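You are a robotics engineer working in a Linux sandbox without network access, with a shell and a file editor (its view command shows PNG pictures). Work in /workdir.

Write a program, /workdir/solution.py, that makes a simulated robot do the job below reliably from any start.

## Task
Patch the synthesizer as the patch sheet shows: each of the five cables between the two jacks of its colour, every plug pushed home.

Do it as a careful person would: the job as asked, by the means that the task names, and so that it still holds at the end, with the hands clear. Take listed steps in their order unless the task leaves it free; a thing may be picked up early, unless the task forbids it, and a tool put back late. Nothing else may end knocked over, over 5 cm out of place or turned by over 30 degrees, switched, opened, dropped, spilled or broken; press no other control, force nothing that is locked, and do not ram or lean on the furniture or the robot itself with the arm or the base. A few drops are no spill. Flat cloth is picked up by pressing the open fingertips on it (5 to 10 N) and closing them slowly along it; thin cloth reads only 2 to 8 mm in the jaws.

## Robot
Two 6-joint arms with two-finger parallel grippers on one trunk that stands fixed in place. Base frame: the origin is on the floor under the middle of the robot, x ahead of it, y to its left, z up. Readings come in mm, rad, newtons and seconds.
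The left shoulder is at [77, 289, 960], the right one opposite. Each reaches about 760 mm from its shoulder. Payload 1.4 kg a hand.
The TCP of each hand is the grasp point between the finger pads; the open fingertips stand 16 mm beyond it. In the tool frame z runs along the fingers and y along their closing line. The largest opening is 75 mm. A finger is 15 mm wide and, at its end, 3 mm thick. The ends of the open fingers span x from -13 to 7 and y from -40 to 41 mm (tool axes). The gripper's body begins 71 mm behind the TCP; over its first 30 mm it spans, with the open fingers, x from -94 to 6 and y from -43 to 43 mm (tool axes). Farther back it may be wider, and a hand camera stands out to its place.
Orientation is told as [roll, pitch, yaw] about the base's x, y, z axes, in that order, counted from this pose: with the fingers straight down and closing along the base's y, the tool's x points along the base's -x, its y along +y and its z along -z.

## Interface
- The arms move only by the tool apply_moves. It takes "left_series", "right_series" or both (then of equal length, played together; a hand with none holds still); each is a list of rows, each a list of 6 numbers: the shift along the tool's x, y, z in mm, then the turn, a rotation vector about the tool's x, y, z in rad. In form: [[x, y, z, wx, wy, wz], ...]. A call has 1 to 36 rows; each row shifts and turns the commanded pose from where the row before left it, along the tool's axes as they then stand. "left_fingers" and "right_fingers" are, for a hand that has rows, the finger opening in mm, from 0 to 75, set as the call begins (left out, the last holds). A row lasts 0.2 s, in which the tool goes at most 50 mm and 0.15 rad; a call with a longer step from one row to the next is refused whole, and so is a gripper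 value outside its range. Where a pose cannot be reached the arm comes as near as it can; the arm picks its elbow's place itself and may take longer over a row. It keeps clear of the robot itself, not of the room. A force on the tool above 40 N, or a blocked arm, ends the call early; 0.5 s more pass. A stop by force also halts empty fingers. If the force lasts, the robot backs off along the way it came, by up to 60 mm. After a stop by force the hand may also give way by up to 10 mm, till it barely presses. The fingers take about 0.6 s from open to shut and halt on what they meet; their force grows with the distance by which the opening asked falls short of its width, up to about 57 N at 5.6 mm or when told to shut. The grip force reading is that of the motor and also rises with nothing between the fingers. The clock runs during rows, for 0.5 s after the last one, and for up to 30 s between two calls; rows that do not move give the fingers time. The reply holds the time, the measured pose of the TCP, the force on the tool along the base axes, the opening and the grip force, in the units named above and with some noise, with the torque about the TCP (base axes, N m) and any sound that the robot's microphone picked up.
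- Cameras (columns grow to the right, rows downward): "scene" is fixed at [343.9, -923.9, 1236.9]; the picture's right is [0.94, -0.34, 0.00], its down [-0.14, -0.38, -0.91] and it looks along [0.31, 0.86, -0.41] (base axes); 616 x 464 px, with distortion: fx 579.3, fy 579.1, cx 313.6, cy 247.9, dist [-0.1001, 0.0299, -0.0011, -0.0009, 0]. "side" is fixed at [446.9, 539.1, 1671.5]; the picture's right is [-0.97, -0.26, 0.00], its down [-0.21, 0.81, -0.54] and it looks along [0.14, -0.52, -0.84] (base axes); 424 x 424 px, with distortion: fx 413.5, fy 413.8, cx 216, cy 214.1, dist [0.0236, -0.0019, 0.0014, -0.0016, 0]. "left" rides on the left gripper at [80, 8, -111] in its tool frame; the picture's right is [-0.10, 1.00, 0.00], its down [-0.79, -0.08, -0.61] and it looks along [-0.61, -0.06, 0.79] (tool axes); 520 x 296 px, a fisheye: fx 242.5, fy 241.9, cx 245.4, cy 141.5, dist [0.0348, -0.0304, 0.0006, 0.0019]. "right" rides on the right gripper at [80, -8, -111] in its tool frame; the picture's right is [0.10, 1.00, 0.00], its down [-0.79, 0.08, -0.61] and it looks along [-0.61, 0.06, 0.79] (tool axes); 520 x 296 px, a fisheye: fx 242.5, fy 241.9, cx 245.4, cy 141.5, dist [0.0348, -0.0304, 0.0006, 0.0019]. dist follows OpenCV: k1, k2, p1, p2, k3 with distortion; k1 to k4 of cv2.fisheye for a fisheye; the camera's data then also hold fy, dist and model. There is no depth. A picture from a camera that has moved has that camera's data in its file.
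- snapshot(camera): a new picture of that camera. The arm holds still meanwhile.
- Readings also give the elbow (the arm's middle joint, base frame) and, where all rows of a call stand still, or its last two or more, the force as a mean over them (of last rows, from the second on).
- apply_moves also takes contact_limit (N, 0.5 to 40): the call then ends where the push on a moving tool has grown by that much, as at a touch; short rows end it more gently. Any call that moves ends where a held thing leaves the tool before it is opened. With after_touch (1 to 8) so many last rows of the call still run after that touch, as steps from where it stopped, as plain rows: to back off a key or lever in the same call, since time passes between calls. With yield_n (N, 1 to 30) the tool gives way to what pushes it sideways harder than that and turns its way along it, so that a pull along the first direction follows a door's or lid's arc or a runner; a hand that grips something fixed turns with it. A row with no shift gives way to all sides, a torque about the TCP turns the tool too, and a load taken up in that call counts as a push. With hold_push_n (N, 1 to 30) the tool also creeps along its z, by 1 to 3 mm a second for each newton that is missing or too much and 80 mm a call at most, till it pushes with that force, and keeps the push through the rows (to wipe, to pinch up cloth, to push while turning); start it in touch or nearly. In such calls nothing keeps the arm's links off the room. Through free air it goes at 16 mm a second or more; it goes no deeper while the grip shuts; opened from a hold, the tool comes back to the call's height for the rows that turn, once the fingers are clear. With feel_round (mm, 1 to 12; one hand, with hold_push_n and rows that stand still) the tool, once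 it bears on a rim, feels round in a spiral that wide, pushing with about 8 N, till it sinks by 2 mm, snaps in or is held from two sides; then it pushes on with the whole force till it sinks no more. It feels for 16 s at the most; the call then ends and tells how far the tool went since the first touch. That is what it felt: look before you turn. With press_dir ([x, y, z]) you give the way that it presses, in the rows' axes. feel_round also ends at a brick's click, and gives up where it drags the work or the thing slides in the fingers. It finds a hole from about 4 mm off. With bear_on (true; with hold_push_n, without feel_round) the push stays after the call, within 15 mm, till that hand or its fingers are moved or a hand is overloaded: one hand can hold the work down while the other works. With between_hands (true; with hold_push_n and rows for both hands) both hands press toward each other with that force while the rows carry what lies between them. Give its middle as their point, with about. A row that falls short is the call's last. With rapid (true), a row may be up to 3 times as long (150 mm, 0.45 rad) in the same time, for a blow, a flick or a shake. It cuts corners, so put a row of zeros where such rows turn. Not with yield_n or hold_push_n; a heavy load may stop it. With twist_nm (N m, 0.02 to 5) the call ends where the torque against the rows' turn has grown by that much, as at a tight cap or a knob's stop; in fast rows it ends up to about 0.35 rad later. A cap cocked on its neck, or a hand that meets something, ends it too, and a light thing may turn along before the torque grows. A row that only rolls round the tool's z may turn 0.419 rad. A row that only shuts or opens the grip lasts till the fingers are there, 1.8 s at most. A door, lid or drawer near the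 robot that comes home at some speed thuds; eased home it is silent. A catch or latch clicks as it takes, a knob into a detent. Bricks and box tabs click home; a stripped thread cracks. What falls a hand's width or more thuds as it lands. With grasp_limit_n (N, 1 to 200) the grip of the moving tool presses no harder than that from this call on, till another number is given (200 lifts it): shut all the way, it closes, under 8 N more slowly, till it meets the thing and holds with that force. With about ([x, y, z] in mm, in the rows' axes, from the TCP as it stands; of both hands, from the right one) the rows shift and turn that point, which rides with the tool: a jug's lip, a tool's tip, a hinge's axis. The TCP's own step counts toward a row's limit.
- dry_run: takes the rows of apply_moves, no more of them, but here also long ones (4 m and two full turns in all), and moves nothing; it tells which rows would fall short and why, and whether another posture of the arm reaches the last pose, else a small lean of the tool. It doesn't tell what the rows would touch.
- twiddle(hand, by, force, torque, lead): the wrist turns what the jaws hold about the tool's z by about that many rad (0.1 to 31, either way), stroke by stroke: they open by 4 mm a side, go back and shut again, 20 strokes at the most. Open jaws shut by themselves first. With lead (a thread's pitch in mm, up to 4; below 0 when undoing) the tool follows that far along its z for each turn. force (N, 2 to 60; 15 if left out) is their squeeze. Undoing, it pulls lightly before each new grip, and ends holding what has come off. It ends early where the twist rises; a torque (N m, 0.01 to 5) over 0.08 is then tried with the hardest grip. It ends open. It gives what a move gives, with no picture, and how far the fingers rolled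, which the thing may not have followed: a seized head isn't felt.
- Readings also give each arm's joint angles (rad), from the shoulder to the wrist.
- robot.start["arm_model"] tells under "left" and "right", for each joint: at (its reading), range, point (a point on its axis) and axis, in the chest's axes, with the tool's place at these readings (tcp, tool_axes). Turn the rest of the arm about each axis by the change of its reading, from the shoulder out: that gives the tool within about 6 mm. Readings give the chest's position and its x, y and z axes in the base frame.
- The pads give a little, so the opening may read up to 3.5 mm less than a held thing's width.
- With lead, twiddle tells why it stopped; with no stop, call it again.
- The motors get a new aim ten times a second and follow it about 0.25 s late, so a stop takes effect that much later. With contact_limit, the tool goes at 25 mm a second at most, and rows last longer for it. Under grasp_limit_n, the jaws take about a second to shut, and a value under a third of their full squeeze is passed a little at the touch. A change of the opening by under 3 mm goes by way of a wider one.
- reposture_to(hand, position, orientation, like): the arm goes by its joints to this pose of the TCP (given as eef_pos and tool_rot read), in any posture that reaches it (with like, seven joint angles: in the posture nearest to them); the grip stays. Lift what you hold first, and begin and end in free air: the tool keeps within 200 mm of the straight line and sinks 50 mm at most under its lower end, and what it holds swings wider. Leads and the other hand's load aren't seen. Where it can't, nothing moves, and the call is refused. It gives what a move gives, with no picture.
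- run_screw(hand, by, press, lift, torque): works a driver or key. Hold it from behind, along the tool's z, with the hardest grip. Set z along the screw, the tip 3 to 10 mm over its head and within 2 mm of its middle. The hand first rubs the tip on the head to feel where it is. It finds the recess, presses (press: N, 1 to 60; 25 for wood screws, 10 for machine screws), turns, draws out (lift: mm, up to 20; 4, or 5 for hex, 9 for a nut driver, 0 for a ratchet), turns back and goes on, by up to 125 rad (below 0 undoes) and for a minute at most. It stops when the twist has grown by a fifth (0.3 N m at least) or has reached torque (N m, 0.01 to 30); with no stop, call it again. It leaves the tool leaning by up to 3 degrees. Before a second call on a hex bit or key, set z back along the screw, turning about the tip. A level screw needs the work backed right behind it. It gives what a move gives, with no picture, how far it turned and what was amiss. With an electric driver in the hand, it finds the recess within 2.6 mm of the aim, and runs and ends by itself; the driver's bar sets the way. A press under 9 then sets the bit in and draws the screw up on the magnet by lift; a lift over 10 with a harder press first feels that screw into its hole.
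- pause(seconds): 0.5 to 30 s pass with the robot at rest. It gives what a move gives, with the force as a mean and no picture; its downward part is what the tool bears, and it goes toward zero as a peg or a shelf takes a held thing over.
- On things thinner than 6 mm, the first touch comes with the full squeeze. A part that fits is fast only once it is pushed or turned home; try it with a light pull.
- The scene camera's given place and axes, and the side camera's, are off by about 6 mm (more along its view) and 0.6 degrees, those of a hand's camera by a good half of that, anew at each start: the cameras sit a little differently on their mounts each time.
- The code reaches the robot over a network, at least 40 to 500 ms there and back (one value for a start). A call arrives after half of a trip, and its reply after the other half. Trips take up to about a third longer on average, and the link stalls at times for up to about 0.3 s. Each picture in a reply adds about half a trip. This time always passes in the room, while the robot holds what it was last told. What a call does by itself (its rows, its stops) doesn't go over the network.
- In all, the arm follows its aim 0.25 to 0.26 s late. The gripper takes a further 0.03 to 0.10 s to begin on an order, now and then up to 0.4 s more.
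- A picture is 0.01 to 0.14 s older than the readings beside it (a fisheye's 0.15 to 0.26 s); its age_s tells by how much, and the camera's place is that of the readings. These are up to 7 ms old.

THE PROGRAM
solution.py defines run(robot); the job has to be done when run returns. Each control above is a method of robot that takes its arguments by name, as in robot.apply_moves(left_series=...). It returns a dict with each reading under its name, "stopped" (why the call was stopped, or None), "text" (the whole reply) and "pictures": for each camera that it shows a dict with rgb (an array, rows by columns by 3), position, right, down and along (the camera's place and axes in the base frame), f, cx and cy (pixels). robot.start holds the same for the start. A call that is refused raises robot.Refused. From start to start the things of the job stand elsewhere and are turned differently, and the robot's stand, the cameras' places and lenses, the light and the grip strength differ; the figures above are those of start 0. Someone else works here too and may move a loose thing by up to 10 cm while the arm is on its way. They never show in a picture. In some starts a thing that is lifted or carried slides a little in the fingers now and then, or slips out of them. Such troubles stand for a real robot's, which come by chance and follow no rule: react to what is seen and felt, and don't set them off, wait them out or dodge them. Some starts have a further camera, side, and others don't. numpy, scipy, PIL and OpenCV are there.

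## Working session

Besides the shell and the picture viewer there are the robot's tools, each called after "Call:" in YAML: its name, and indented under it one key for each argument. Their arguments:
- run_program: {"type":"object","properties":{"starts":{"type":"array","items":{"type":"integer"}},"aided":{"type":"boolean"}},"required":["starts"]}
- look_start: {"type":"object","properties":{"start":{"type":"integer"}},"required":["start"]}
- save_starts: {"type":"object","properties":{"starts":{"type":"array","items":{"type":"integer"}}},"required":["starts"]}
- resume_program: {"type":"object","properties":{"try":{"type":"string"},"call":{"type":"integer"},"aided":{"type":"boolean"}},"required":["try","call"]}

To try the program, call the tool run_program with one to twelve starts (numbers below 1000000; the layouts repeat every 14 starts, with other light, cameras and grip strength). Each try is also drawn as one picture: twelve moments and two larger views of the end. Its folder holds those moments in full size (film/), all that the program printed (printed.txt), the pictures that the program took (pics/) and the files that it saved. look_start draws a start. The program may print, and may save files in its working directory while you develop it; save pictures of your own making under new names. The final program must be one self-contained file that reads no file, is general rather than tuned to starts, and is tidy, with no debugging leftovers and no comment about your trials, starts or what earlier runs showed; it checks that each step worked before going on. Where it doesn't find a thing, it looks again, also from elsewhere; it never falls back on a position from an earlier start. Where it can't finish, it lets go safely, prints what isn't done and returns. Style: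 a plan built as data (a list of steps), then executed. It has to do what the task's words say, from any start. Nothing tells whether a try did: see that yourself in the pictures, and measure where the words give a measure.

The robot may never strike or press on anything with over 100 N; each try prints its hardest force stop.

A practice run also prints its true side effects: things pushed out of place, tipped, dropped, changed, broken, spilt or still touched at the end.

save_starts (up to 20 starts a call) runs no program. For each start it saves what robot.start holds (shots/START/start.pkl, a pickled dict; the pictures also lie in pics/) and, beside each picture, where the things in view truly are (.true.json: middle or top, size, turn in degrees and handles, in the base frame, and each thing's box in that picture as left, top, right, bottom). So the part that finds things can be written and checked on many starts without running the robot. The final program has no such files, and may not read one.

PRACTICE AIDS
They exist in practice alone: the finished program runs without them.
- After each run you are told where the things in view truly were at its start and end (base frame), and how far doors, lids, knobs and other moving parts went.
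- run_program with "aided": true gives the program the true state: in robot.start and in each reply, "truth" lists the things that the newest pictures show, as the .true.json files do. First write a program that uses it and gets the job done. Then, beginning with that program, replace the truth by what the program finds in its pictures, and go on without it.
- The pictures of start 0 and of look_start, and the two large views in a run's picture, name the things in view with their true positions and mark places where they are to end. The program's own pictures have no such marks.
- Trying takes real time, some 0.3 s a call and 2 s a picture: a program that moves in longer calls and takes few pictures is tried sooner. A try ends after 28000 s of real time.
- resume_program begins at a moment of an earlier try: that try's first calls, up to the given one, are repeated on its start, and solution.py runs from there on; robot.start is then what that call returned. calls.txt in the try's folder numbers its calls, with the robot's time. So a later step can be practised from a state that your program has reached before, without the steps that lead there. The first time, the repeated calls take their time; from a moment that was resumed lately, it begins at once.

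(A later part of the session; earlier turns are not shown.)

```bash
cd /workdir; ls; wc -l src/*; cat src/a_geo.py src/b_cam.py src/c_arm.py
```

```text
dev
pics
runs
shots
solution.py
src
start0
   153 src/a_geo.py
   263 src/b_cam.py
   167 src/c_arm.py
   342 src/d_world.py
    47 src/e_sheet.py
   221 src/e_sight.py
    83 src/e_upright.py
   250 src/f_plan.py
   452 src/g_work.py
    61 src/z_run.py
  2039 total
"""Patch the synthesizer as its patch sheet shows.

Lengths are mm and angles rad, unless a name or comment says degrees. The panel frame has its origin on the
panel in the middle of the OUT row; x points to the knobs, y to the left, z up.
"""
import contextlib
import functools
import heapq
import itertools
from collections import namedtuple

import cv2
import numpy as np
from scipy import ndimage
from scipy.optimize import least_squares
from scipy.spatial.distance import cdist
from scipy.spatial.transform import Rotation

HANDS = ("left", "right")
UP = np.array([0., 0., 1.])
DOWN_POSE = np.diag([-1., 1., -1.])
rad = np.radians


class Trouble(Exception):
    """A step did not work."""


# ---------------------------------------------------------------- geometry

def unit(v):
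    v = np.asarray(v, float)
    return v / np.maximum(np.linalg.norm(v, axis=-1, keepdims=True), 1e-12)


def norm(v):
    return np.linalg.norm(v, axis=-1)


def rot(v):
    angle = np.sqrt(v[0] ** 2 + v[1] ** 2 + v[2] ** 2)
    if angle < 1e-12:
        return np.eye(3)
    k = np.array([[0, -v[2], v[1]], [v[2], 0, -v[0]], [-v[1], v[0], 0]]) / angle
    return np.eye(3) + np.sin(angle) * k + (1 - np.cos(angle)) * k @ k


def rotvec(R):
    return Rotation.from_matrix(R).as_rotvec()


def wrap(angle):
    return (angle + np.pi) % (2 * np.pi) - np.pi


def heading(angle):
    return np.array([np.cos(angle), np.sin(angle), 0.])


def azimuth(v):
    return np.arctan2(v[1], v[0])


class Pose:
    """A rigid transform."""

    def __init__(self, p=(0, 0, 0), R=None):
        self.p = np.array(p, float)
        self.R = np.eye(3) if R is None else R

    def __matmul__(self, other):
        if isinstance(other, Pose):
            return Pose(self.p + self.R @ other.p, self.R @ other.R)
        return np.asarray(other, float) @ self.R.T + self.p

    def inv(self):
        return Pose(-self.p @ self.R, self.R.T)

    def shifted(self, by):
        return Pose(self.p + by, self.R)

    def nudged(self, d):
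        """Shifted by d[:3] and turned about its own origin by d[3:], both in the parent's axes."""
        return Pose(self.p + d[:3], rot(d[3:]) @ self.R)

    def minus(self, other):
        return np.r_[self.p - other.p, rotvec(self.R @ other.R.T)]


def tool_axes(yaw, tilt):
    """Fingers closing level, turned to the heading yaw and tilted from straight down toward it."""
    return rot([0, 0, yaw]) @ rot([0, -tilt, 0]) @ DOWN_POSE


# ---------------------------------------------------------------- arm kinematics

SHOULDER = {"left": np.array([60., 300., 960.]), "right": np.array([60., -300., 960.])}
JOINT_RANGE = np.array([[-2.58, 2.58], [-1.535, 2.059], [0.035, 3.054],
                        [-1.535, 1.535], [-1.535, 1.535], [-2.059, 2.059]])
UPPER_ARM, FOREARM, WRIST_LINK, WRIST_TO_TCP = 264., np.array([-60., 0., 245.]), 74., np.array([44., 0., 166.3])


def forward(hand, q):
    """The tool's pose, and the places of shoulder, elbow, wrist pitch joint and wrist centre."""
    A = rot([0, 0, q[0]])
    points = [SHOULDER[hand] + A @ [20, 0, 0]]
    for angle, link in zip(q[1:4], ([0, 0, UPPER_ARM], FOREARM, [0, 0, WRIST_LINK])):
        A = A @ rot([0, angle, 0])
        points.append(points[-1] + A @ link)
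    A = A @ rot([-q[4], 0, 0]) @ rot([0, 0, q[5]])
    return Pose(points[-1] + A @ WRIST_TO_TCP, A), np.array(points)


def inverse(hand, pose):
    """Joint angles for a pose (None if too far) and the reach that is left over."""
    wrist = pose.p - pose.R @ WRIST_TO_TCP - SHOULDER[hand]
    swing = azimuth(wrist)
    out, side, z = heading(swing), heading(swing + np.pi / 2), pose.R[:, 2]
    link = unit(z - side * (z @ side))
    joint = wrist - WRIST_LINK * link
    r, h = joint @ out - 20, joint[2]
    span, a, b = np.hypot(r, h), UPPER_ARM, norm(FOREARM)
    if not 60 < span < a + b:
        return None, a + b - span
    lift = np.arctan2(r, h) - np.arccos((a * a + span * span - b * b) / (2 * a * span))
    elbow = np.pi - np.arccos((a * a + b * b - span * span) / (2 * a * b)) + np.arctan2(-FOREARM[0], FOREARM[2])
    x0 = np.cross(side, link)
    roll = np.arctan2(pose.R[:, 0] @ np.cross(z, x0), pose.R[:, 0] @ x0)
    pitch = wrap(np.arctan2(link @ out, link[2]) - lift - elbow)
    return np.array([swing, lift, elbow, pitch, np.arcsin(np.clip(z @ side, -1, 1)), roll]), a + b - span


def within_range(q, margin):
    return q is not None and bool(np.all((q > JOINT_RANGE[:, 0] + margin) & (q < JOINT_RANGE[:, 1] - margin)))


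# Sections of a finger: z, x from, x to, thickness (tool axes).
FINGER = ((16, -5, 6, 3), (-25, -43, 7, 14), (-52, -72, 7, 26), (-54, -94, 7, 28), (-70, -94, 7, 28))


def finger_corners(side, opening):
    return np.array([[[x, side * (opening / 2 + y), z] for x in (x0, x1) for y in (0, thick)]
                     for z, x0, x1, thick in FINGER], float)


def inside_hand(points, opening, margin):
    """Which points (tool frame) lie in the fingers or the gripper's body."""
    x, y, z = np.moveaxis(points, -1, 0)
    levels, backs, fronts, thick = np.array(FINGER[::-1], float).T
    inner = np.where(z > levels[0], opening / 2 - margin, -1)
    return ((z < levels[-1] + margin) & (z > -200) & (x < np.interp(z, levels, fronts) + margin)
            & (x > np.interp(z, levels, backs) - 1.4 * margin)
            & (abs(y) > inner) & (abs(y) < opening / 2 + np.interp(z, levels, thick) + margin))

# ---------------------------------------------------------------- cameras

# Hue and its tolerance (degrees), and the least saturation, of each cable.
COLOURS = {"red": (0, 10, .45), "yellow": (47, 9, .53), "green": (131, 26, .28),
           "blue": (221, 16, .36), "purple": (281, 24, .28)}


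class View:
    """A picture with its lens and its pose in the base frame (axes: right, down, along)."""

    def __init__(self, name, data):
        self.name, self.rgb = name, np.ascontiguousarray(data["rgb"])
        u, _, vt = np.linalg.svd(np.array([data["right"], data["down"], data["along"]], float).T)
        self.given = self.pose = Pose(data["position"], u @ vt)
        self.f = np.array([data["f"], data.get("fy", data["f"])], float)
        self.c = np.array([data["cx"], data["cy"]], float)
        self.k = np.r_[np.array(data.get("dist", []), float), np.zeros(5)]
        self.fisheye = data.get("model") == "fisheye"
        self.size = np.array(self.rgb.shape[1::-1])
        self.colours, self.doubt = {}, 2.5
        self.clear = np.ones(self.rgb.shape[:2], np.uint8)
        if self.fisheye:
            pixels = np.stack(np.meshgrid(*map(np.arange, self.size)), -1)
            self.clear[norm((pixels - self.c) / self.f) > 1.07] = 0

    def colour(self, name):
        """How clearly each pixel has this cable's colour, from 0 to 1."""
        if name not in self.colours:
            hue, tolerance, least = COLOURS[name]
            smooth = cv2.GaussianBlur(self.rgb.astype(np.float32) / 255, (0, 0), 0.6)
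            h, s, v = cv2.split(cv2.cvtColor(smooth, cv2.COLOR_RGB2HSV))
            off = abs((h - hue + 180) % 360 - 180) / tolerance
            self.colours[name] = (np.clip(2.5 - 2 * off, 0, 1) * np.clip(.5 + (s - least) / .16, 0, 1)
                                  * np.clip(s * v / .04 - .7, 0, 1))
        return self.colours[name]

    def cable_pixels(self):
        return (sum(self.colour(name) for name in COLOURS) > .4).astype(np.uint8)

    def lens(self, q):
        k = self.k
        if self.fisheye:
            r = np.hypot(q[..., 0], q[..., 1])
            t = np.arctan2(r, q[..., 2])
            s = np.minimum(t * t, 2.)
            scale = t * (1 + s * (k[0] + s * (k[1] + s * (k[2] + s * k[3])))) / np.maximum(r, 1e-9)
            return q[..., :2] * scale[..., None] * self.f + self.c
        depth = np.maximum(q[..., 2], 1e-3)
        x, y = q[..., 0] / depth, q[..., 1] / depth
        s = np.minimum(x * x + y * y, 1.2)
        m = 1 + s * (k[0] + s * (k[1] + s * k[4]))
        return np.stack([x * m + 2 * k[2] * x * y + k[3] * (s + 2 * x * x),
                         y * m + k[2] * (s + 2 * y * y) + 2 * k[3] * x * y], -1) * self.f + self.c

    def project(self, points, pose=None):
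        return self.lens((pose or self.pose).inv() @ points)

    def rays(self, pixels):
        pixels = np.asarray(pixels, float)
        n = (pixels - self.c) / self.f
        for _ in range(10):
            if self.fisheye:
                t = norm(n)[..., None]
                q = np.concatenate([n * np.sinc(t / np.pi), np.cos(t)], -1)
            else:
                q = np.concatenate([n, np.ones_like(n[..., :1])], -1)
            n = n + (pixels - self.lens(q)) / self.f
        return unit(q) @ self.pose.R.T

    def on_level(self, pixels, z):
        rays = self.rays(pixels)
        return self.pose.p + rays * ((z - self.pose.p[2]) / np.minimum(rays[..., 2], -1e-3))[..., None]

    def sample(self, image, pixels):
        """The image's values at these pixels, zero outside it."""
        shape = pixels.shape[:-1]
        uv = np.clip(pixels, -99, 9999).astype(np.float32).reshape(-1, shape[-1], 2)
        return cv2.remap(image, uv[..., 0], uv[..., 1], cv2.INTER_LINEAR).reshape(shape + image.shape[2:])

    def hide(self, points, margin):
        """Mark what lies behind the hull of these points as not to be used."""
        local = self.pose.inv() @ np.reshape(points, (-1, 3))
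        local = local[local[:, 2] > 0.15 * norm(local)]
        if len(local) > 2:
            hull = cv2.convexHull(np.round(np.clip(self.lens(local), -3000, 3000)).astype(np.int32))
            cv2.fillConvexPoly(self.clear, hull, 0)
            cv2.polylines(self.clear, [hull], True, 0, 2 * margin + 1)

    def hide_hand(self, tool, opening, margin):
        for side in (-1, 1):
            corners = finger_corners(side, opening)
            for i in range(len(corners) - 1):
                self.hide(tool @ corners[i:i + 2], margin)
        self.hide(tool @ list(itertools.product((-94, 7), (-64, 0, 64), (-60, -100))), margin)


def pose_jacobian(view, pose, points):
    """Pixels of the points and their derivatives by Pose.nudged."""
    pixels = view.project(points, pose)
    steps = np.diag([.01, .01, .01, 1e-5, 1e-5, 1e-5])
    return pixels, np.stack([(view.project(points, pose.nudged(s)) - pixels) / s.sum() for s in steps], -1)


# ---------------------------------------------------------------- the synthesizer's panel

PITCH, COLUMNS, ROW_X = 48., 6, {"OUT": 0., "IN": -46.}
JACKS = list(itertools.product(ROW_X, range(COLUMNS)))
PANEL_HEIGHT = 51.5
STRIP = (-25., 16., 156.)
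FACE_X, FACE_Y, FACE_RES = (-72., 42.), (-162., 162.), 0.5


def jack_place(jack):
    row, column = jack
    return np.array([ROW_X[row], PITCH * ((COLUMNS - 1) / 2 - column), 0.])


JACK_PLACES = np.array([jack_place(jack) for jack in JACKS])


def plane_grid(x_range, y_range, res, z=0.):
    x, y = np.meshgrid(np.arange(*x_range, res) + res / 2, np.arange(*y_range, res) + res / 2, indexing="ij")
    return np.stack([x, y, np.full_like(x, z)], -1)


def masked_correlation(image, seen, patch, least=0.5):
    """Normalised correlation of a patch with an image of which only some pixels count."""
    def slide(a, b):
        return cv2.matchTemplate(a.astype(np.float32), b.astype(np.float32), cv2.TM_CCORR)
    ones, patch = np.ones_like(patch), patch - patch.mean()
    image = (image - (image * seen).sum() / max(seen.sum(), 1)) * seen
    n = np.maximum(slide(seen, ones), 1)
    si, sp = slide(image, ones), slide(seen, patch)
    spread_i = np.maximum(slide(image * image, ones) - si * si / n, 0) + 1e-4 * n
    spread_p = np.maximum(slide(seen, patch * patch) - sp * sp / n, 0) + 2e-3 * n
    score = (slide(image, patch) - si * sp / n) / np.sqrt(spread_i * spread_p)
    return np.where(n > least * patch.size, score, -1), n / patch.size


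def peak(score):
    """The highest score with its place to a fraction of a cell; None if it lies on the border."""
    i, j = np.unravel_index(score.argmax(), score.shape)
    if not (0 < i < score.shape[0] - 1 and 0 < j < score.shape[1] - 1) or score[i - 1:i + 2, j - 1:j + 2].min() < -.9:
        return None
    s = score[i - 1:i + 2, j - 1:j + 2].astype(float)
    slope = np.array([s[2, 1] - s[0, 1], s[1, 2] - s[1, 0]]) / 2
    cross = (s[2, 2] + s[0, 0] - s[0, 2] - s[2, 0]) / 4
    curve = np.array([[s[2, 1] + s[0, 1] - 2 * s[1, 1], cross], [cross, s[1, 2] + s[1, 0] - 2 * s[1, 1]]])
    return s[1, 1], np.array([i, j]) + np.clip(-np.linalg.solve(curve - 1e-6 * np.eye(2), slope), -1, 1)


class Face:
    """The panel's printed face: drawn from its measures at first, then learnt from pictures."""

    def __init__(self):
        grid = plane_grid(FACE_X, FACE_Y, FACE_RES)
        x, y = grid[..., 0], grid[..., 1]
        self.look = np.where((x > STRIP[0]) & (x < STRIP[1]) & (abs(y) < STRIP[2]), .9, .2).astype(np.float32)
        self.patches = []
        for row, column in JACKS:
            jack = jack_place((row, column))
            r = norm(grid - jack)
            self.look[r < 5.2] = .58
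            self.look[r < 2.1] = .05
            self.look[(abs(x - jack[0] + 14.5) < 3.5) & (abs(y - jack[1]) < 15)] = .55
            self.patches.append((jack + [6, 0, 0], 14, 14) if row == "OUT" else (jack, 9, 14))
        self.total, self.weight = 1e-3 * self.look, np.full_like(self.look, 1e-3)
        self.learnt = False

    @staticmethod
    def rectified(view, pose, margin, res):
        """The picture's brightness on the panel's plane, and where that is free of hands and cables."""
        grid = plane_grid((FACE_X[0] - margin, FACE_X[1] + margin), (FACE_Y[0] - margin, FACE_Y[1] + margin), res)
        pixels = view.project(grid, pose)
        free = view.clear * (cv2.dilate(view.cable_pixels(), np.ones((3, 3))) == 0)
        grey = view.rgb.astype(np.float32).mean(-1) / 255
        return view.sample(grey, pixels), (view.sample(free.astype(np.float32), pixels) > .99).astype(np.float32)

    def search(self, view, pose, margin, turns, scales, res=2.):
        """The best match of the whole face when the camera is shifted, turned and scaled about the panel."""
        patch = cv2.resize(self.look, None, fx=FACE_RES / res, fy=FACE_RES / res, interpolation=cv2.INTER_AREA)
        best = (-1, pose)
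        for turn, scale in itertools.product(turns, scales):
            tried = Pose(R=rot([0, 0, turn])) @ Pose(pose.p * scale, pose.R)
            score, share = masked_correlation(*self.rectified(view, tried, margin, res), patch, 0.4)
            score = score * share ** 0.25
            i, j = np.unravel_index(score.argmax(), score.shape)
            if score[i, j] > best[0]:
                best = (score[i, j], tried.shifted([margin - i * res, margin - j * res, 0]))
        return best

    def matches(self, view, pose, margin, res):
        """Points of the face and the pixels at which their surroundings are found."""
        grey, seen = self.rectified(view, pose, margin, res)
        look = cv2.resize(self.look, None, fx=FACE_RES / res, fy=FACE_RES / res, interpolation=cv2.INTER_AREA)
        look = cv2.GaussianBlur(look, (0, 0), 0.7 / res)
        m, points, found = round(2 * margin / res), [], []
        for centre, half_x, half_y in self.patches:
            i0, i1 = (round((centre[0] + s * half_x - FACE_X[0]) / res) for s in (-1, 1))
            j0, j1 = (round((centre[1] + s * half_y - FACE_Y[0]) / res) for s in (-1, 1))
            window = np.s_[i0:i1 + m, j0:j1 + m]
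            best = peak(masked_correlation(grey[window], seen[window], look[i0:i1, j0:j1], 0.6)[0])
            if best and best[0] > 0.6:
                points.append(centre)
                found.append(centre + np.r_[best[1] * res - margin, 0])
        return np.reshape(points, (-1, 3)), view.project(np.reshape(found, (-1, 3)), pose)

    def register(self, view, guess, spread, margins=(12, 6, 3, 3)):
        """The camera's pose in the panel frame, its information matrix and the points that agree; or None."""
        prior = np.diag(np.repeat(spread, 3) ** -2.)
        pose, rng = guess, np.random.default_rng(0)
        for margin in margins:
            points, found = self.matches(view, pose, margin, 1. if margin > 4 else FACE_RES)
            if len(points) < 4:
                return None
            pixels, J = pose_jacobian(view, pose, points)

            def step(weights):
                info = np.einsum("n,nki,nkj->ij", weights, J, J)
                pull = np.einsum("n,nki,nk->i", weights, J, found - pixels) - prior @ pose.minus(guess)
                return np.linalg.solve(info + prior, pull), info

            def agreement(d, tolerance):
                return 1 / (1 + (norm(found - pixels - J @ d) / tolerance) ** 2) ** 2

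            tolerance = max(0.9, margin / 4)
            trials = [step(10. * (rng.permutation(len(points)) < 3))[0] for _ in range(60)]
            d = max(trials, key=lambda t: agreement(t, tolerance).sum())
            for _ in range(5):
                d, info = step(10 * agreement(d, tolerance))
                pose = pose.nudged(d)
                pixels, J = pose_jacobian(view, pose, points)
                d = np.zeros(6)
        good = points[norm(found - pixels) < 0.9]
        return (pose, info, good) if len(good) >= max(5, 0.5 * len(points)) else None

    def learn(self, view, pose):
        """Take over the labels from a registered picture, the more the finer it shows them."""
        grey, seen = self.rectified(view, pose, 0, FACE_RES)
        grid = plane_grid(FACE_X, FACE_Y, FACE_RES)
        x = grid[..., 0]
        levels = []
        for rows in (((x > 8) & (x < 13)) | (abs(x + 7.5) < 1), (abs(x + 33) < 4) | (abs(x - 22) < 2)):
            counted = seen * rows * (abs(grid[..., 1]) < 150)
            share = ndimage.gaussian_filter1d(counted.sum(0), 20) + 1e-6
            levels.append(ndimage.gaussian_filter1d((grey * counted).sum(0), 20) / share)
            seen = seen * (share > 2)
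        light, dark = levels
        grey = .2 + .7 * (grey - dark) / np.maximum(light - dark, .05)
        weight = seen * (light - dark > .1) * (pose.p[2] / norm(grid - pose.p) ** 2 * 250) ** 4
        self.total, self.weight = self.total + weight * np.clip(grey, 0, 1.1), self.weight + weight
        self.look = (self.total / self.weight).astype(np.float32)
        if not self.learnt:
            self.learnt = True
            for column in range(COLUMNS):
                y = jack_place(("OUT", column))[1]
                self.patches += [(np.array([x, y + side * 11, 0]), half, 12)
                                 for x, half in ((-19, 11), (-61, 8)) for side in (-1, 1)]
                self.patches.append((np.array([24, y, 0]), 13, 20))
            self.patches += [(np.array([0, 146, 0]), 9, 14), (np.array([-46, 144, 0]), 8, 12),
                             (np.array([12, -150, 0]), 10, 10), (np.array([-22, -150, 0]), 10, 10)]


# ---------------------------------------------------------------- arms

# What is unknown about an arm: six joint offsets, the camera's seat (six numbers), the sag of three joints,
# and a shift of the whole arm.
ARM_SPREAD = np.r_[rad([.4, .4, .3, 3.2, 3.2, 3.2]), [3.] * 3, [rad(.35)] * 3, [rad(.35)] * 3, [2.5] * 3]
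ZEROED_AT = np.array([0, .4, 1.5, np.pi - 1.9, 0, 0])  # the posture in which the offsets do not shift the tool
PLAY = np.diag([.6] * 3 + [rad(.2)] * 3) ** 2
STIFFNESS = 1000 * np.array([250., 400., 250., 14., 17., 17.])  # of the joints, in N mm a rad
STILL = [0.] * 6


def tool_reading(reply, hand):
    turn = Rotation.from_euler("xyz", reply[hand + "_tool_rot"]).as_matrix()
    return Pose(reply[hand + "_eef_pos"], turn @ DOWN_POSE)


def sagged(q, errors):
    """The true joint angles behind the read ones."""
    lean = np.sin(np.cumsum(q[1:4]))
    load = np.array([lean @ [1, .7, .3], lean @ [0, .7, .3], lean[2]])
    return q + errors[:6] + np.r_[0, errors[12:15] * load, 0, 0]


def arm_shift(errors):
    wrist = np.r_[0, 0, 0, errors[3:6]]
    return forward("left", ZEROED_AT)[0].p - forward("left", ZEROED_AT + wrist)[0].p + errors[15:]


def between(a, b, step=35., turn=0.11):
    """Poses from a (left out) straight to b."""
    d = b.minus(a)
    n = max(1, int(np.ceil(max(norm(d[:3]) / step, norm(d[3:]) / turn))))
    return [a.nudged(d * (i + 1) / n) for i in range(n)]


class Arm:
    """One arm, moved in true poses: its joint errors are learnt from where its camera sees the panel."""

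    def __init__(self, robot, hand):
        self.robot, self.hand = robot, hand
        self.sightings, self.heard = [], ""
        self.believe(np.zeros(len(ARM_SPREAD)))
        self.read(robot.start)
        self.lens = View(hand, robot.start["pictures"][hand])
        self.mount = self.reading.inv() @ self.lens.given
        self.reset_command()

    def believe(self, errors):
        self.errors, self.shift = errors, arm_shift(errors)

    def read(self, reply):
        hand = self.hand
        self.angles = j = [float(angle) for angle in reply[hand + "_joint angles"]]
        mirror = -1 if hand == "left" else 1
        self.q = np.array([mirror * j[0], j[1], j[3], j[4], mirror * (np.pi / 2 - j[5]), mirror * j[6]])
        self.reading = tool_reading(reply, hand)
        self.force = np.array(reply[hand + "_ft_force"], float)  # DEV
        self.opening = reply[hand + "_gripper_width"]

    def reset_command(self):
        """Make the place where the hand is its command, from which the next rows count."""
        self.command = self.reading
        turn = Rotation.from_matrix(self.reading.R @ DOWN_POSE.T).as_euler("xyz")
        with contextlib.suppress(self.robot.Refused):
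            self.read(self.robot.reposture_to(hand=self.hand, position=self.reading.p.tolist(),
                                              orientation=turn.tolist(), like=self.angles))

    def true_pose(self, q, reading, errors, shift):
        return (forward(self.hand, sagged(q, errors))[0] @ forward(self.hand, q)[0].inv() @ reading).shifted(shift)

    @property
    def pose(self):
        return self.true_pose(self.q, self.reading, self.errors, self.shift)

    @property
    def aim(self):
        """The true pose that the present command stands for."""
        return self.true_pose(self.q, self.command, self.errors, self.shift)

    @property
    def camera(self):
        """The camera's pose in the tool frame."""
        return self.mount.nudged(self.errors[6:12])

    def joints(self, pose, spare=3., margin=0.03):
        """The joint readings that put the tool at this true pose; None where it is out of reach."""
        model, left_over = inverse(self.hand, pose.shifted(-self.shift))
        if model is None or left_over < spare:
            return None
        real, left_over = inverse(self.hand, pose)
        if left_over < spare or not within_range(real, margin):
            return None
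        q = 2 * model - sagged(model, self.errors)
        q += model - sagged(q, self.errors)
        return q if within_range(q, margin) and q[2] > 0.24 + 3 * margin else None

    def misfit(self, errors, drift=Pose()):
        """How far the pictures disagree with these errors, in units of their uncertainty, if the panel drifts so."""
        camera, shift = self.mount.nudged(errors[6:12]), arm_shift(errors)
        return np.concatenate([errors / ARM_SPREAD] + [
            weight @ ((drift @ panel).inv() @ self.true_pose(q, reading, errors, shift) @ camera).minus(seen)
            for q, reading, panel, seen, weight in self.sightings])

    def add_sighting(self, panel, seen, info):
        """Learn from a picture that was taken from the pose seen in the panel frame."""
        weight = np.linalg.cholesky(np.linalg.inv(np.linalg.inv(info + 1e-4 * np.eye(6)) + PLAY)).T
        self.sightings = self.sightings[:6] + self.sightings[6:][-14:] + [[self.q, self.reading, panel, seen, weight]]
        self.believe(ARM_SPREAD * least_squares(lambda z: self.misfit(z * ARM_SPREAD), self.errors / ARM_SPREAD,
                                                loss="soft_l1", f_scale=2, max_nfev=4).x)

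    def play(self, poses, fingers=None, rest=1):
        """Go through these true poses, a row each, and stand still for some more."""
        rows, at = [], self.command
        for pose in poses:
            q = self.joints(pose, -3, -.02)
            if q is None:
                raise Trouble(f"the {self.hand} arm cannot reach its way")
            for target in between(at, forward(self.hand, q)[0], 48, 0.145):
                rows.append([float(v) for v in np.r_[(target.p - at.p) @ at.R, rotvec(at.R.T @ target.R)]])
                at = target
        rows += [STILL] * rest
        grip = {} if fingers is None else {self.hand + "_fingers": float(fingers)}
        for first in range(0, len(rows), 36):
            try:
                reply = self.robot.apply_moves(**{self.hand + "_series": rows[first:first + 36]}, **grip)
            except self.robot.Refused as refusal:
                self.reset_command()
                raise Trouble(f"a move was refused: {refusal}")
            self.read(reply)
            self.heard += " ".join(line for line in reply["text"].splitlines() if line.startswith("heard"))
            log(f"  {self.hand} t={reply['t']} rows={len(rows)} at={self.pose.p} err={self.reading.p - at.p} F={self.force} w={self.opening} {grip} {reply['stopped']}")  # DEV
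            if "commanded pose is now the measured one" in reply["text"]:
                self.command = self.reading
            elif reply["stopped"] or "out of reach" in reply["text"]:
                self.reset_command()
            else:
                continue
            raise Trouble(f"the {self.hand} arm was stopped: {reply['stopped'] or 'out of reach'}")
        self.command = at

    def line(self, target, step=35., **options):
        self.play(between(self.aim, target, step), **options)

    def grip(self, opening):
        self.play([], fingers=opening, rest=5)

    def approach(self, target, way, tolerance, trim=0.):
        """Come to a pose, always along the same way, till it is met. Gives the shift that the command needs."""
        for _ in range(3):
            lead_in = between(self.aim, target.shifted(trim + 12 * way), 15)
            self.play(lead_in + [target.shifted(trim + d * way) for d in (8, 5, 2, 0)], rest=2)
            error = target.p - self.pose.p
            trim = trim + .8 * error
            if norm(error - way * (error @ way)) < tolerance:
                break
        return trim

    def pressing(self, pose, point, force):
        """The pose to command so that the soft joints, at this pose, press a point of the tool straight down."""
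        q = inverse(self.hand, pose)[0]
        if q is None:
            raise Trouble(f"the {self.hand} arm cannot reach its way")
        heights = [(forward(self.hand, q + d)[0] @ point)[2] for d in np.vstack([np.zeros(6), 1e-4 * np.eye(6)])]
        bend = -force * (np.array(heights[1:]) - heights[0]) / 1e-4 / STIFFNESS
        poses = (forward(self.hand, q + share * bend)[0] for share in (1, .7, .4))
        return next((bent for bent in poses if self.joints(bent, 0, 0) is not None), pose)
```

```bash
cd /workdir; cat src/d_world.py src/e_sheet.py
```

```text
# ---------------------------------------------------------------- the room

PIN, BODY, RELIEF = 14., 24., 10.
MIDDLE, PLUG_LENGTH = PIN + BODY / 2, PIN + BODY + RELIEF
PLUG_RADIUS, PIN_RADIUS, CABLE_RADIUS = 6., 1.75, 2.
HOME = -13.5  # the height of a pin's tip over the panel when it is pushed home

# Boxes in the panel frame; then the robot's own trunk in the base frame.
CASE = np.array([[-75., -172., -PANEL_HEIGHT], [79., 172., 3.]])
KNOBS = np.array([[42., -132., 0.], [68., 132., 17.]])
MAT, MAT_THICKNESS = np.array([[-95., -400.], [260., 400.]]), 6.
BEYOND_MAT = np.array([[[270., -600., -60.], [600., 600., 200.]], [[120., 420., -60.], [600., 700., 50.]],
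                       [[120., -700., -60.], [600., -420., 50.]]])
TRUNK = np.array([[[-150., -432., 795.], [172., 432., 860.]], [[10., 255., 860.], [110., 345., 1000.]],
                  [[10., -345., 860.], [110., -255., 1000.]]])


def box_distance(points, box):
    off = np.maximum(box[0] - points, points - box[1])
    return norm(np.maximum(off, 0)) + np.minimum(off.max(-1), 0)


def box_crossed(box, start, ends):
    """Whether the line from the start to each end passes through the box."""
    way = ends - start
    crossings = (box[:, None] - start) / np.where(abs(way) < 1e-9, 1e-9, way)
    enter, leave = crossings.min(0).max(-1), crossings.max(0).min(-1)
    return (enter < leave) & (enter < 1) & (leave > 0)


def seated_box(jack):
    return jack_place(jack) + np.array([[-6.5, -6.5, 0], [6.5, 6.5, BODY + RELIEF / 2]])


@functools.lru_cache(maxsize=200)
def hand_shape(hand, opening):
    """Points that span the hand (tool frame), their radii, and which of them are fingertips."""
    fingers = np.concatenate([finger_corners(side, opening) for side in (-1, 1)], 1)
    fingers = np.concatenate([fingers, np.linspace(fingers[0], fingers[1], 5)[1:-1], fingers[1:3].mean(0)[None]])
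    fingers = fingers.reshape(-1, 3)
    body = list(itertools.product((-94, -44, 6), (-43, 0, 43), (-71, -101)))
    stick = np.linspace([80, 8 if hand == "left" else -8, -121], [0, 0, -121], 5)
    wrist = [[-44, 0, z] for z in (-130, -165, -200)]
    points = np.concatenate([fingers, body, stick, wrist])
    radii = np.r_[np.zeros(len(fingers) + len(body)), 15, [6] * 4, 30, 34, 38]
    return points, radii, points[:, 2] > -30


def arm_shape(arm, q, opening):
    """Balls that cover the whole arm in the base frame, from the shoulder out."""
    tool, joints = forward(arm.hand, sagged(q, arm.errors))
    tool, joints = tool.shifted(arm.shift), joints + np.outer([0, .5, 1, 1], arm.shift)
    points, radii, _ = hand_shape(arm.hand, round(opening))
    links = np.concatenate([np.linspace(a, b, 6) for a, b in zip(joints[:-1], joints[1:])])
    return np.concatenate([links, tool @ points]), np.r_[[42] * len(links), radii + 4]


def in_open_view(lens, pixels, margin):
    """Whether these pixels of a hand's camera lie inside its picture and clear of its own narrow fingers."""
    u, v = pixels[..., 0] - lens.c[0], pixels[..., 1] - lens.c[1]
    inside = (v > margin - lens.c[1]) & (np.hypot(u, v) < lens.f[0] - margin) & (v < lens.c[1] - margin)
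    return inside & (v < -32 - margin + np.maximum(abs(u) - 30, 0) * 1.2)


class Bench:
    """What is known about the workplace, and the means to look and to travel in it."""

    def __init__(self, robot):
        self.robot = robot
        self.arms = {hand: Arm(robot, hand) for hand in HANDS}
        self.fixed = [name for name in robot.start["pictures"] if name not in HANDS]
        self.face = Face()
        self.panel, self.calibrated = None, False
        self.seated = {}  # the colour in each jack that holds a plug
        self.holder = None  # the arm that holds a plug

    def other(self, arm):
        return self.arms[HANDS[arm.hand == "left"]]

    @property
    def mat(self):
        return self.panel.p[2] - PANEL_HEIGHT

    # -- looking

    def picture(self, name):
        """A new picture, a hand's posed by its arm."""
        view = View(name, self.robot.snapshot(camera=name)["pictures"][name])
        if name in HANDS:
            view.pose = self.arms[name].pose @ self.arms[name].camera
        for arm in self.arms.values():
            view.hide_hand(arm.pose, arm.opening, 6 if arm.hand == name else 4)
        dump(view, self)  # DEV
        return view

    def search_panel(self, view):
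        """Look for the panel all over the picture: its pose in the base frame, or None."""
        middle = Pose([480, 0, SHOULDER["left"][2] - 170])
        turns = rad(np.arange(-90, 91, 5))
        _, pose = self.face.search(view, middle.inv() @ view.pose, 320, turns, (.84, .92, 1, 1.09, 1.2), 4.)
        _, pose = self.face.search(view, pose, 30, rad(np.arange(-4, 5, 2)), (.96, 1, 1.04))
        found = self.face.register(view, pose, (25, .02 if view.name in self.fixed else .1))
        log("search", view.name, found and len(found[2]))  # DEV
        if found is None or len(found[2]) < 8:
            return None
        panel = view.pose @ found[0].inv()
        return Pose(panel.p, rot([0, 0, azimuth(panel.R[:, 0])]))

    def find_panel(self):
        for name in self.fixed + list(HANDS):
            self.panel = self.search_panel(self.picture(name))
            if self.panel:
                return
        raise Trouble("the synthesizer is not in sight")

    def look(self, arm):
        """A hand's picture, posed by the panel if that is in view. It shows also if the synthesizer has been moved."""
        view = self.picture(arm.hand)
        guess, found = self.panel.inv() @ view.pose, None

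        def drift():
            """Where the picture puts the panel, against where it is thought to be: along the table, and otherwise."""
            d = (view.pose @ found[0].inv()).minus(self.panel)
            return max(norm(d[:2]), 150 * abs(d[5])), max(abs(d[2]), 150 * norm(d[3:5]))

        if self.calibrated:
            found = self.face.register(view, guess, (3, .02))
        if found is None or max(drift()) > 5:
            found = None
            if in_open_view(view, view.project(self.panel @ JACK_PLACES), 10).sum() > 5:
                margin, turns, scales = (120, range(-30, 31, 3), [1]) if self.calibrated else (60, range(-12, 13, 3), (.9, 1, 1.1))
                _, guess = self.face.search(view, guess, margin, rad(turns), scales)
                found = self.face.register(view, guess, (15, .1), (16, 10, 6, 3, 3))
            if found and self.calibrated and max(drift()) > 5:
                log("DRIFT", drift(), len(found[2]))  # DEV
                if len(found[2]) < 16 or drift()[1] > 7:
                    return view
                if drift()[0] > 6:
                    moved = view.pose @ found[0].inv()
                    self.panel = Pose([*moved.p[:2], self.panel.p[2]], rot([0, 0, azimuth(moved.R[:, 0])]))
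        log("look", arm.hand, found and (len(found[2]), (view.pose @ found[0].inv()).minus(self.panel) * [1, 1, 1, 57.3, 57.3, 57.3]))  # DEV
        if found:
            seen, info, points = found
            view.pose, view.doubt = self.panel @ seen, max(.6, 12 / (len(points) + 3))
            if len(points) >= (30 if self.face.learnt else 10) and not self.seated and not self.holder:
                self.face.learn(view, seen)
            if len(points) >= 10:
                arm.add_sighting(self.panel, seen, info)
        return view

    def settle_frames(self):
        """Fit the panel's place together with both arms' errors."""
        arms, n = list(self.arms.values()), len(ARM_SPREAD)

        def drift(z):
            return self.panel.nudged(np.r_[20 * z[:3], 0, 0, .04 * z[3]]) @ self.panel.inv()

        def misfit(z):
            return np.concatenate([z[:4]] + [arm.misfit(z[4 + i * n:4 + (i + 1) * n] * ARM_SPREAD, drift(z))
                                             for i, arm in enumerate(arms)])

        start = np.concatenate([np.zeros(4)] + [arm.errors / ARM_SPREAD for arm in arms])
        z = least_squares(misfit, start, loss="soft_l1", f_scale=2, max_nfev=15).x
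        log("rms", np.std(misfit(z)))  # DEV
        shift = drift(z)
        for i, arm in enumerate(arms):
            arm.believe(z[4 + i * n:4 + (i + 1) * n] * ARM_SPREAD)
            for sighting in arm.sightings:
                sighting[2] = shift @ sighting[2]
            log("errors", arm.hand, np.degrees(arm.errors[:6]), arm.errors[6:9], np.degrees(arm.errors[9:15]), arm.errors[15:], arm.shift)  # DEV
        self.panel, self.calibrated = shift @ self.panel, True
        log("panel", self.panel.p, np.degrees(azimuth(self.panel.R[:, 0])), "TRUE", true_panel(self) and true_panel(self).p)  # DEV

    # -- room to move

    def clearance(self, arm, pose, opening):
        """How far the fingertips stay from the things on the table, and the rest of the hand from the table too."""
        points, radii, tips = hand_shape(arm.hand, round(opening))
        local = self.panel.inv() @ pose @ points
        boxes = np.array([CASE, KNOBS, *BEYOND_MAT, *map(seated_box, self.seated)])
        gap = box_distance(local[:, None], boxes.swapaxes(0, 1)).min(1)
        height = local[:, 2] + PANEL_HEIGHT + MAT_THICKNESS * (local[:, 0] < MAT[0, 0] - 12)
        return gap[tips].min(), (np.minimum(gap, height) - radii)[~tips].min()

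    def off_trunk(self, arm, q, opening):
        balls, radii = (part[9:] for part in arm_shape(arm, q, opening))
        return (box_distance(balls[:, None], TRUNK.swapaxes(0, 1)).min(1) - radii).min()

    def off_other_arm(self, arm, q, opening):
        other = self.other(arm)
        (mine, r), (theirs, s) = arm_shape(arm, q, opening), arm_shape(other, other.q, other.opening)
        return (cdist(mine, theirs) - r[:, None] - s).min()

    def can_take(self, arm, pose, opening, spare=3., margin=.03):
        """Whether the arm reaches this pose clear of the trunk."""
        q = arm.joints(pose, spare, margin)
        return q is not None and self.off_trunk(arm, q, opening) > 4

    def raised(self, arm, pose, height, opening):
        """A pose so much higher, pitched up or drawn in as far as the arm needs it."""
        outward = heading(azimuth(pose.p - SHOULDER[arm.hand]))
        for pitch, back in itertools.product((0, .15, .3, .5, .8), (0, 30, -30, 60, 100)):
            tried = Pose(pose.p + height * UP - back * outward, rot(pitch * np.cross(outward, UP)) @ pose.R)
            if self.can_take(arm, tried, opening):
                return tried
        return pose

    def route(self, arm, target, opening, load=None):
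        """Poses that lead to the target clear of everything: straight, else by the joints, else over the top."""
        start = arm.aim
        tangle = CASE + [[-15, -15, 0], [15, 15, 65 if self.seated else 15]]

        def by_joints(a, b):
            qa, qb = (inverse(arm.hand, pose)[0] for pose in (a, b))
            if qa is None or qb is None:
                return between(a, b)
            n = int(max(abs(qb - qa).max() / .08, len(between(a, b))))
            return [forward(arm.hand, q)[0] for q in np.linspace(qa, qb, n + 2)[1:]]

        def gap(pose):
            points = self.panel.inv() @ pose @ np.array([[0, 0, 16], [80, 0, -121], [0, 0, 16] if load is None else load])
            return np.array([min(*self.clearance(arm, pose, opening), points[:, 2].min() + PANEL_HEIGHT),
                             box_distance(points, tangle).min() + 15])

        def allowed(path):
            for pose in path:
                q = arm.joints(pose, 0.5, 0.01)
                if q is None or self.off_trunk(arm, q, opening) < 0 or self.off_other_arm(arm, q, opening) < 12:
                    return False
                need = np.min([[25, 25]] + [g - 2 + .35 * norm(pose.p - p) for p, g in ends], 0)
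                if np.any(gap(pose) < need):
                    return False
            return True

        ends = [(pose.p, gap(pose)) for pose in (start, target)]
        for rise, fall in sorted(itertools.product((0, 50, 100, 160), repeat=2), key=sum):
            a = self.raised(arm, start, rise, opening) if rise else start
            b = self.raised(arm, target, fall, opening) if fall else target
            for middle in (between, by_joints):
                path = (between(start, a) if rise else []) + middle(a, b) + (between(b, target) if fall else [])
                if allowed(path):
                    return path
        return None

    def travel(self, arm, target, fingers=None, load=None):
        path = self.route(arm, target, arm.opening if fingers is None else fingers, load)
        if path is None:
            raise Trouble(f"the {arm.hand} arm finds no free way")
        arm.play(path, fingers, rest=2)
        if norm(arm.reading.p - arm.command.p) > 25:
            arm.reset_command()
            raise Trouble(f"something holds the {arm.hand} arm back")

    def park(self, arm):
        side = 1 if arm.hand == "left" else -1
        place = Pose([320, side * 460, self.panel.p[2] + 190], tool_axes(side * .4, 0))
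        if norm(arm.pose.p - place.p) > 40:
            self.travel(arm, place)

    # -- places to look from

    def viewpoints(self, arm, spot, worth):
        """Poses of this arm that show a spot, the best first.

        worth(eyes, jacks) rates the camera's places, given how many jacks each has in view.
        """
        outward, options = azimuth(spot - SHOULDER[arm.hand]), []
        places = np.array(list(itertools.product(range(-210, 121, 30), range(-210, 211, 30), (60, 100, 140))), float)
        places += [spot[0], spot[1], self.panel.p[2]]
        over_case = box_distance(self.panel.inv() @ places * [1, 1, 0], CASE) < 40
        places = places[~over_case | (places[:, 2] > self.panel.p[2] + 80)]
        jacks, start = self.panel @ JACK_PLACES, self.panel.inv() @ spot
        screens = [CASE - [[0, 0, 0], [0, 0, 4]]] + [seated_box(jack) for jack in self.seated]
        screens = [box for box in screens if box_distance(start, box) > 0]
        for yaw, tilt in itertools.product(outward + rad(np.arange(-75, 76, 15)), rad([-15, 0, 15, 30, 45])):
            axes = tool_axes(yaw, tilt)
            eyes, turn = places + axes @ arm.camera.p, axes @ arm.camera.R
            seen = in_open_view(arm.lens, arm.lens.lens((spot - eyes) @ turn), 35)
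            tools, eyes = places[seen], eyes[seen]
            shown = in_open_view(arm.lens, arm.lens.lens((jacks - eyes[:, None]) @ turn), 15).sum(1)
            screened = sum(box_crossed(box, start, self.panel.inv() @ eyes) for box in screens)
            values = worth(eyes, shown) * .2 ** screened
            options += [(values[i], Pose(tools[i], axes)) for i in np.flatnonzero(values > 0)]
        for value, pose in sorted(options, key=lambda option: -option[0]):
            if self.can_take(arm, pose, 10, 10, .1) and min(self.clearance(arm, pose, 10)) > 35:
                yield value, pose

    def sees_past_holder(self, arm, camera, spot):
        """Whether the hand that holds a plug leaves the spot and enough of the panel in this camera's view."""
        points = np.vstack([spot, self.panel @ JACK_PLACES])
        lines = self.holder.pose.inv() @ np.linspace(points, camera.p, 60)
        shown = in_open_view(arm.lens, arm.lens.project(points, camera), 15) & ~inside_hand(lines, 12, 2).any(0)
        return shown[0] and shown.sum() > 5

    def view_from_best(self, arms, spot, worth):
        """Take one of these arms to the best place to look at the spot from, and look."""
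        options = heapq.merge(*[zip(self.viewpoints(arm, spot, worth), itertools.repeat(arm)) for arm in arms],
                              key=lambda option: -option[0][0])
        tries = 0
        for (_, pose), arm in options:
            if not self.holder:
                self.park(self.other(arm))
            elif not self.sees_past_holder(arm, pose @ arm.camera, spot):
                continue
            if self.off_other_arm(arm, arm.joints(pose), 10) > 25:
                path = self.route(arm, pose, 10)
                if path:
                    arm.play(path, 0 if arm.opening > 12 else None, rest=2)
                    return self.look(arm)
                tries += 1
                if tries > 8:
                    break
        return None

    def calibrate(self, arm):
        """Show the panel to the hand's camera from postures that differ as much as they can."""
        jacks, options, visited = self.panel @ JACK_PLACES, [], []
        for x, y, z, yaw, tilt in itertools.product(
                (-130, -80, -30, 20), range(-180, 181, 60), (85, 120), range(-80, 81, 40), (-5, 15, 35, 55)):
            pose = self.panel @ Pose([x, y, z], tool_axes(rad(yaw), rad(tilt)))
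            camera = pose @ arm.camera
            shown = in_open_view(arm.lens, arm.lens.project(jacks, camera), 22)
            fineness = (shown * (camera.p[2] - jacks[:, 2]) / norm(jacks - camera.p) ** 2).sum()
            if (shown.sum() >= 9 and fineness > .018 and self.can_take(arm, pose, 12, 25, .17)
                    and min(self.clearance(arm, pose, 12)) > 45):
                options.append((pose, arm.joints(pose), shown.sum(), fineness))
        self.park(self.other(arm))
        while options and len(arm.sightings) < 5 and len(visited) < 9:
            if arm.sightings:
                options.sort(key=lambda o: min(norm(o[1] - q) for q in visited) * (o[2] * o[3]) ** .5)
            else:
                options.sort(key=lambda o: o[2] + 60 * o[3])
            pose, q, *_ = options.pop()
            path = self.route(arm, pose, 12)
            if path:
                visited.append(q)
                arm.play(path, 0, rest=2)
                self.look(arm)
        if len(arm.sightings) < 3:
            raise Trouble(f"the {arm.hand} camera cannot make out the panel")

# ---------------------------------------------------------------- the patch sheet

# The corners of the panel's dark face, as the sheet draws it (panel frame).
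DRAWN_FACE = np.float32([[76, 160], [76, -160], [-72, -160], [-72, 160]])


def dark_outlines(view):
    """The outlines of dark shapes, alone and in close pairs."""
    grey = cv2.GaussianBlur(view.rgb.max(-1), (0, 0), 0.7)
    for level in range(50, 170, 15):
        dark = cv2.morphologyEx((grey < level).astype(np.uint8), cv2.MORPH_OPEN, np.ones((3, 3)))
        shapes = [c[:, 0] for c in cv2.findContours(dark, cv2.RETR_LIST, cv2.CHAIN_APPROX_SIMPLE)[0]
                  if 250 < cv2.contourArea(c) < dark.size / 5]
        yield from shapes
        for a, b in itertools.combinations(shapes, 2):
            if norm(a.mean(0) - b.mean(0)) < norm(np.ptp(a, axis=0)):
                yield np.vstack([a, b])


def read_drawing(view):
    """The two jacks of each colour in the sheet's drawing of the panel; None unless it reads clearly."""
    disc = np.array([[0, 0], [1.5, 0], [-1.5, 0], [0, 1.5], [0, -1.5]])
    dots = np.array([jack_place(jack)[:2] + disc for jack in JACKS])
    best = (.3, None)
    for outline in dark_outlines(view):
        rays = view.rays(cv2.convexHull(outline)[:, 0])
        axes = plug_pose(view.pose.p, unit(rays.mean(0))).R
        flat = np.float32(500 * (rays @ axes)[:, :2] / (rays @ axes)[:, 2:])
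        hull = cv2.convexHull(flat)
        rough = cv2.approxPolyDP(hull, .015 * cv2.arcLength(hull, True), True)[:, 0]
        if len(rough) < 4:
            continue
        corners = max(map(np.array, itertools.combinations(rough, 4)), key=cv2.contourArea)
        if cv2.contourArea(corners) < .85 * cv2.contourArea(hull):
            continue
        for turn in range(4):
            warp = cv2.getPerspectiveTransform(DRAWN_FACE, np.roll(corners, turn, 0))
            places = cv2.perspectiveTransform(dots, warp) / 500
            pixels = view.project(view.pose.p + np.dstack([places, np.ones(dots.shape[:2])]) @ axes.T)
            shown = {colour: view.sample(view.colour(colour), pixels).mean(1) for colour in COLOURS}
            ranks = {colour: np.argsort(-values) for colour, values in shown.items()}
            margin = min(shown[colour][rank[1]] - shown[colour][rank[2]] for colour, rank in ranks.items())
            if margin > best[0] and len({i for rank in ranks.values() for i in rank[:2]}) == 2 * len(COLOURS):
                best = (margin, {colour: [JACKS[i] for i in sorted(rank[:2])] for colour, rank in ranks.items()})
    log("sheet", view.name, best)  # DEV
    return best[1]
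```

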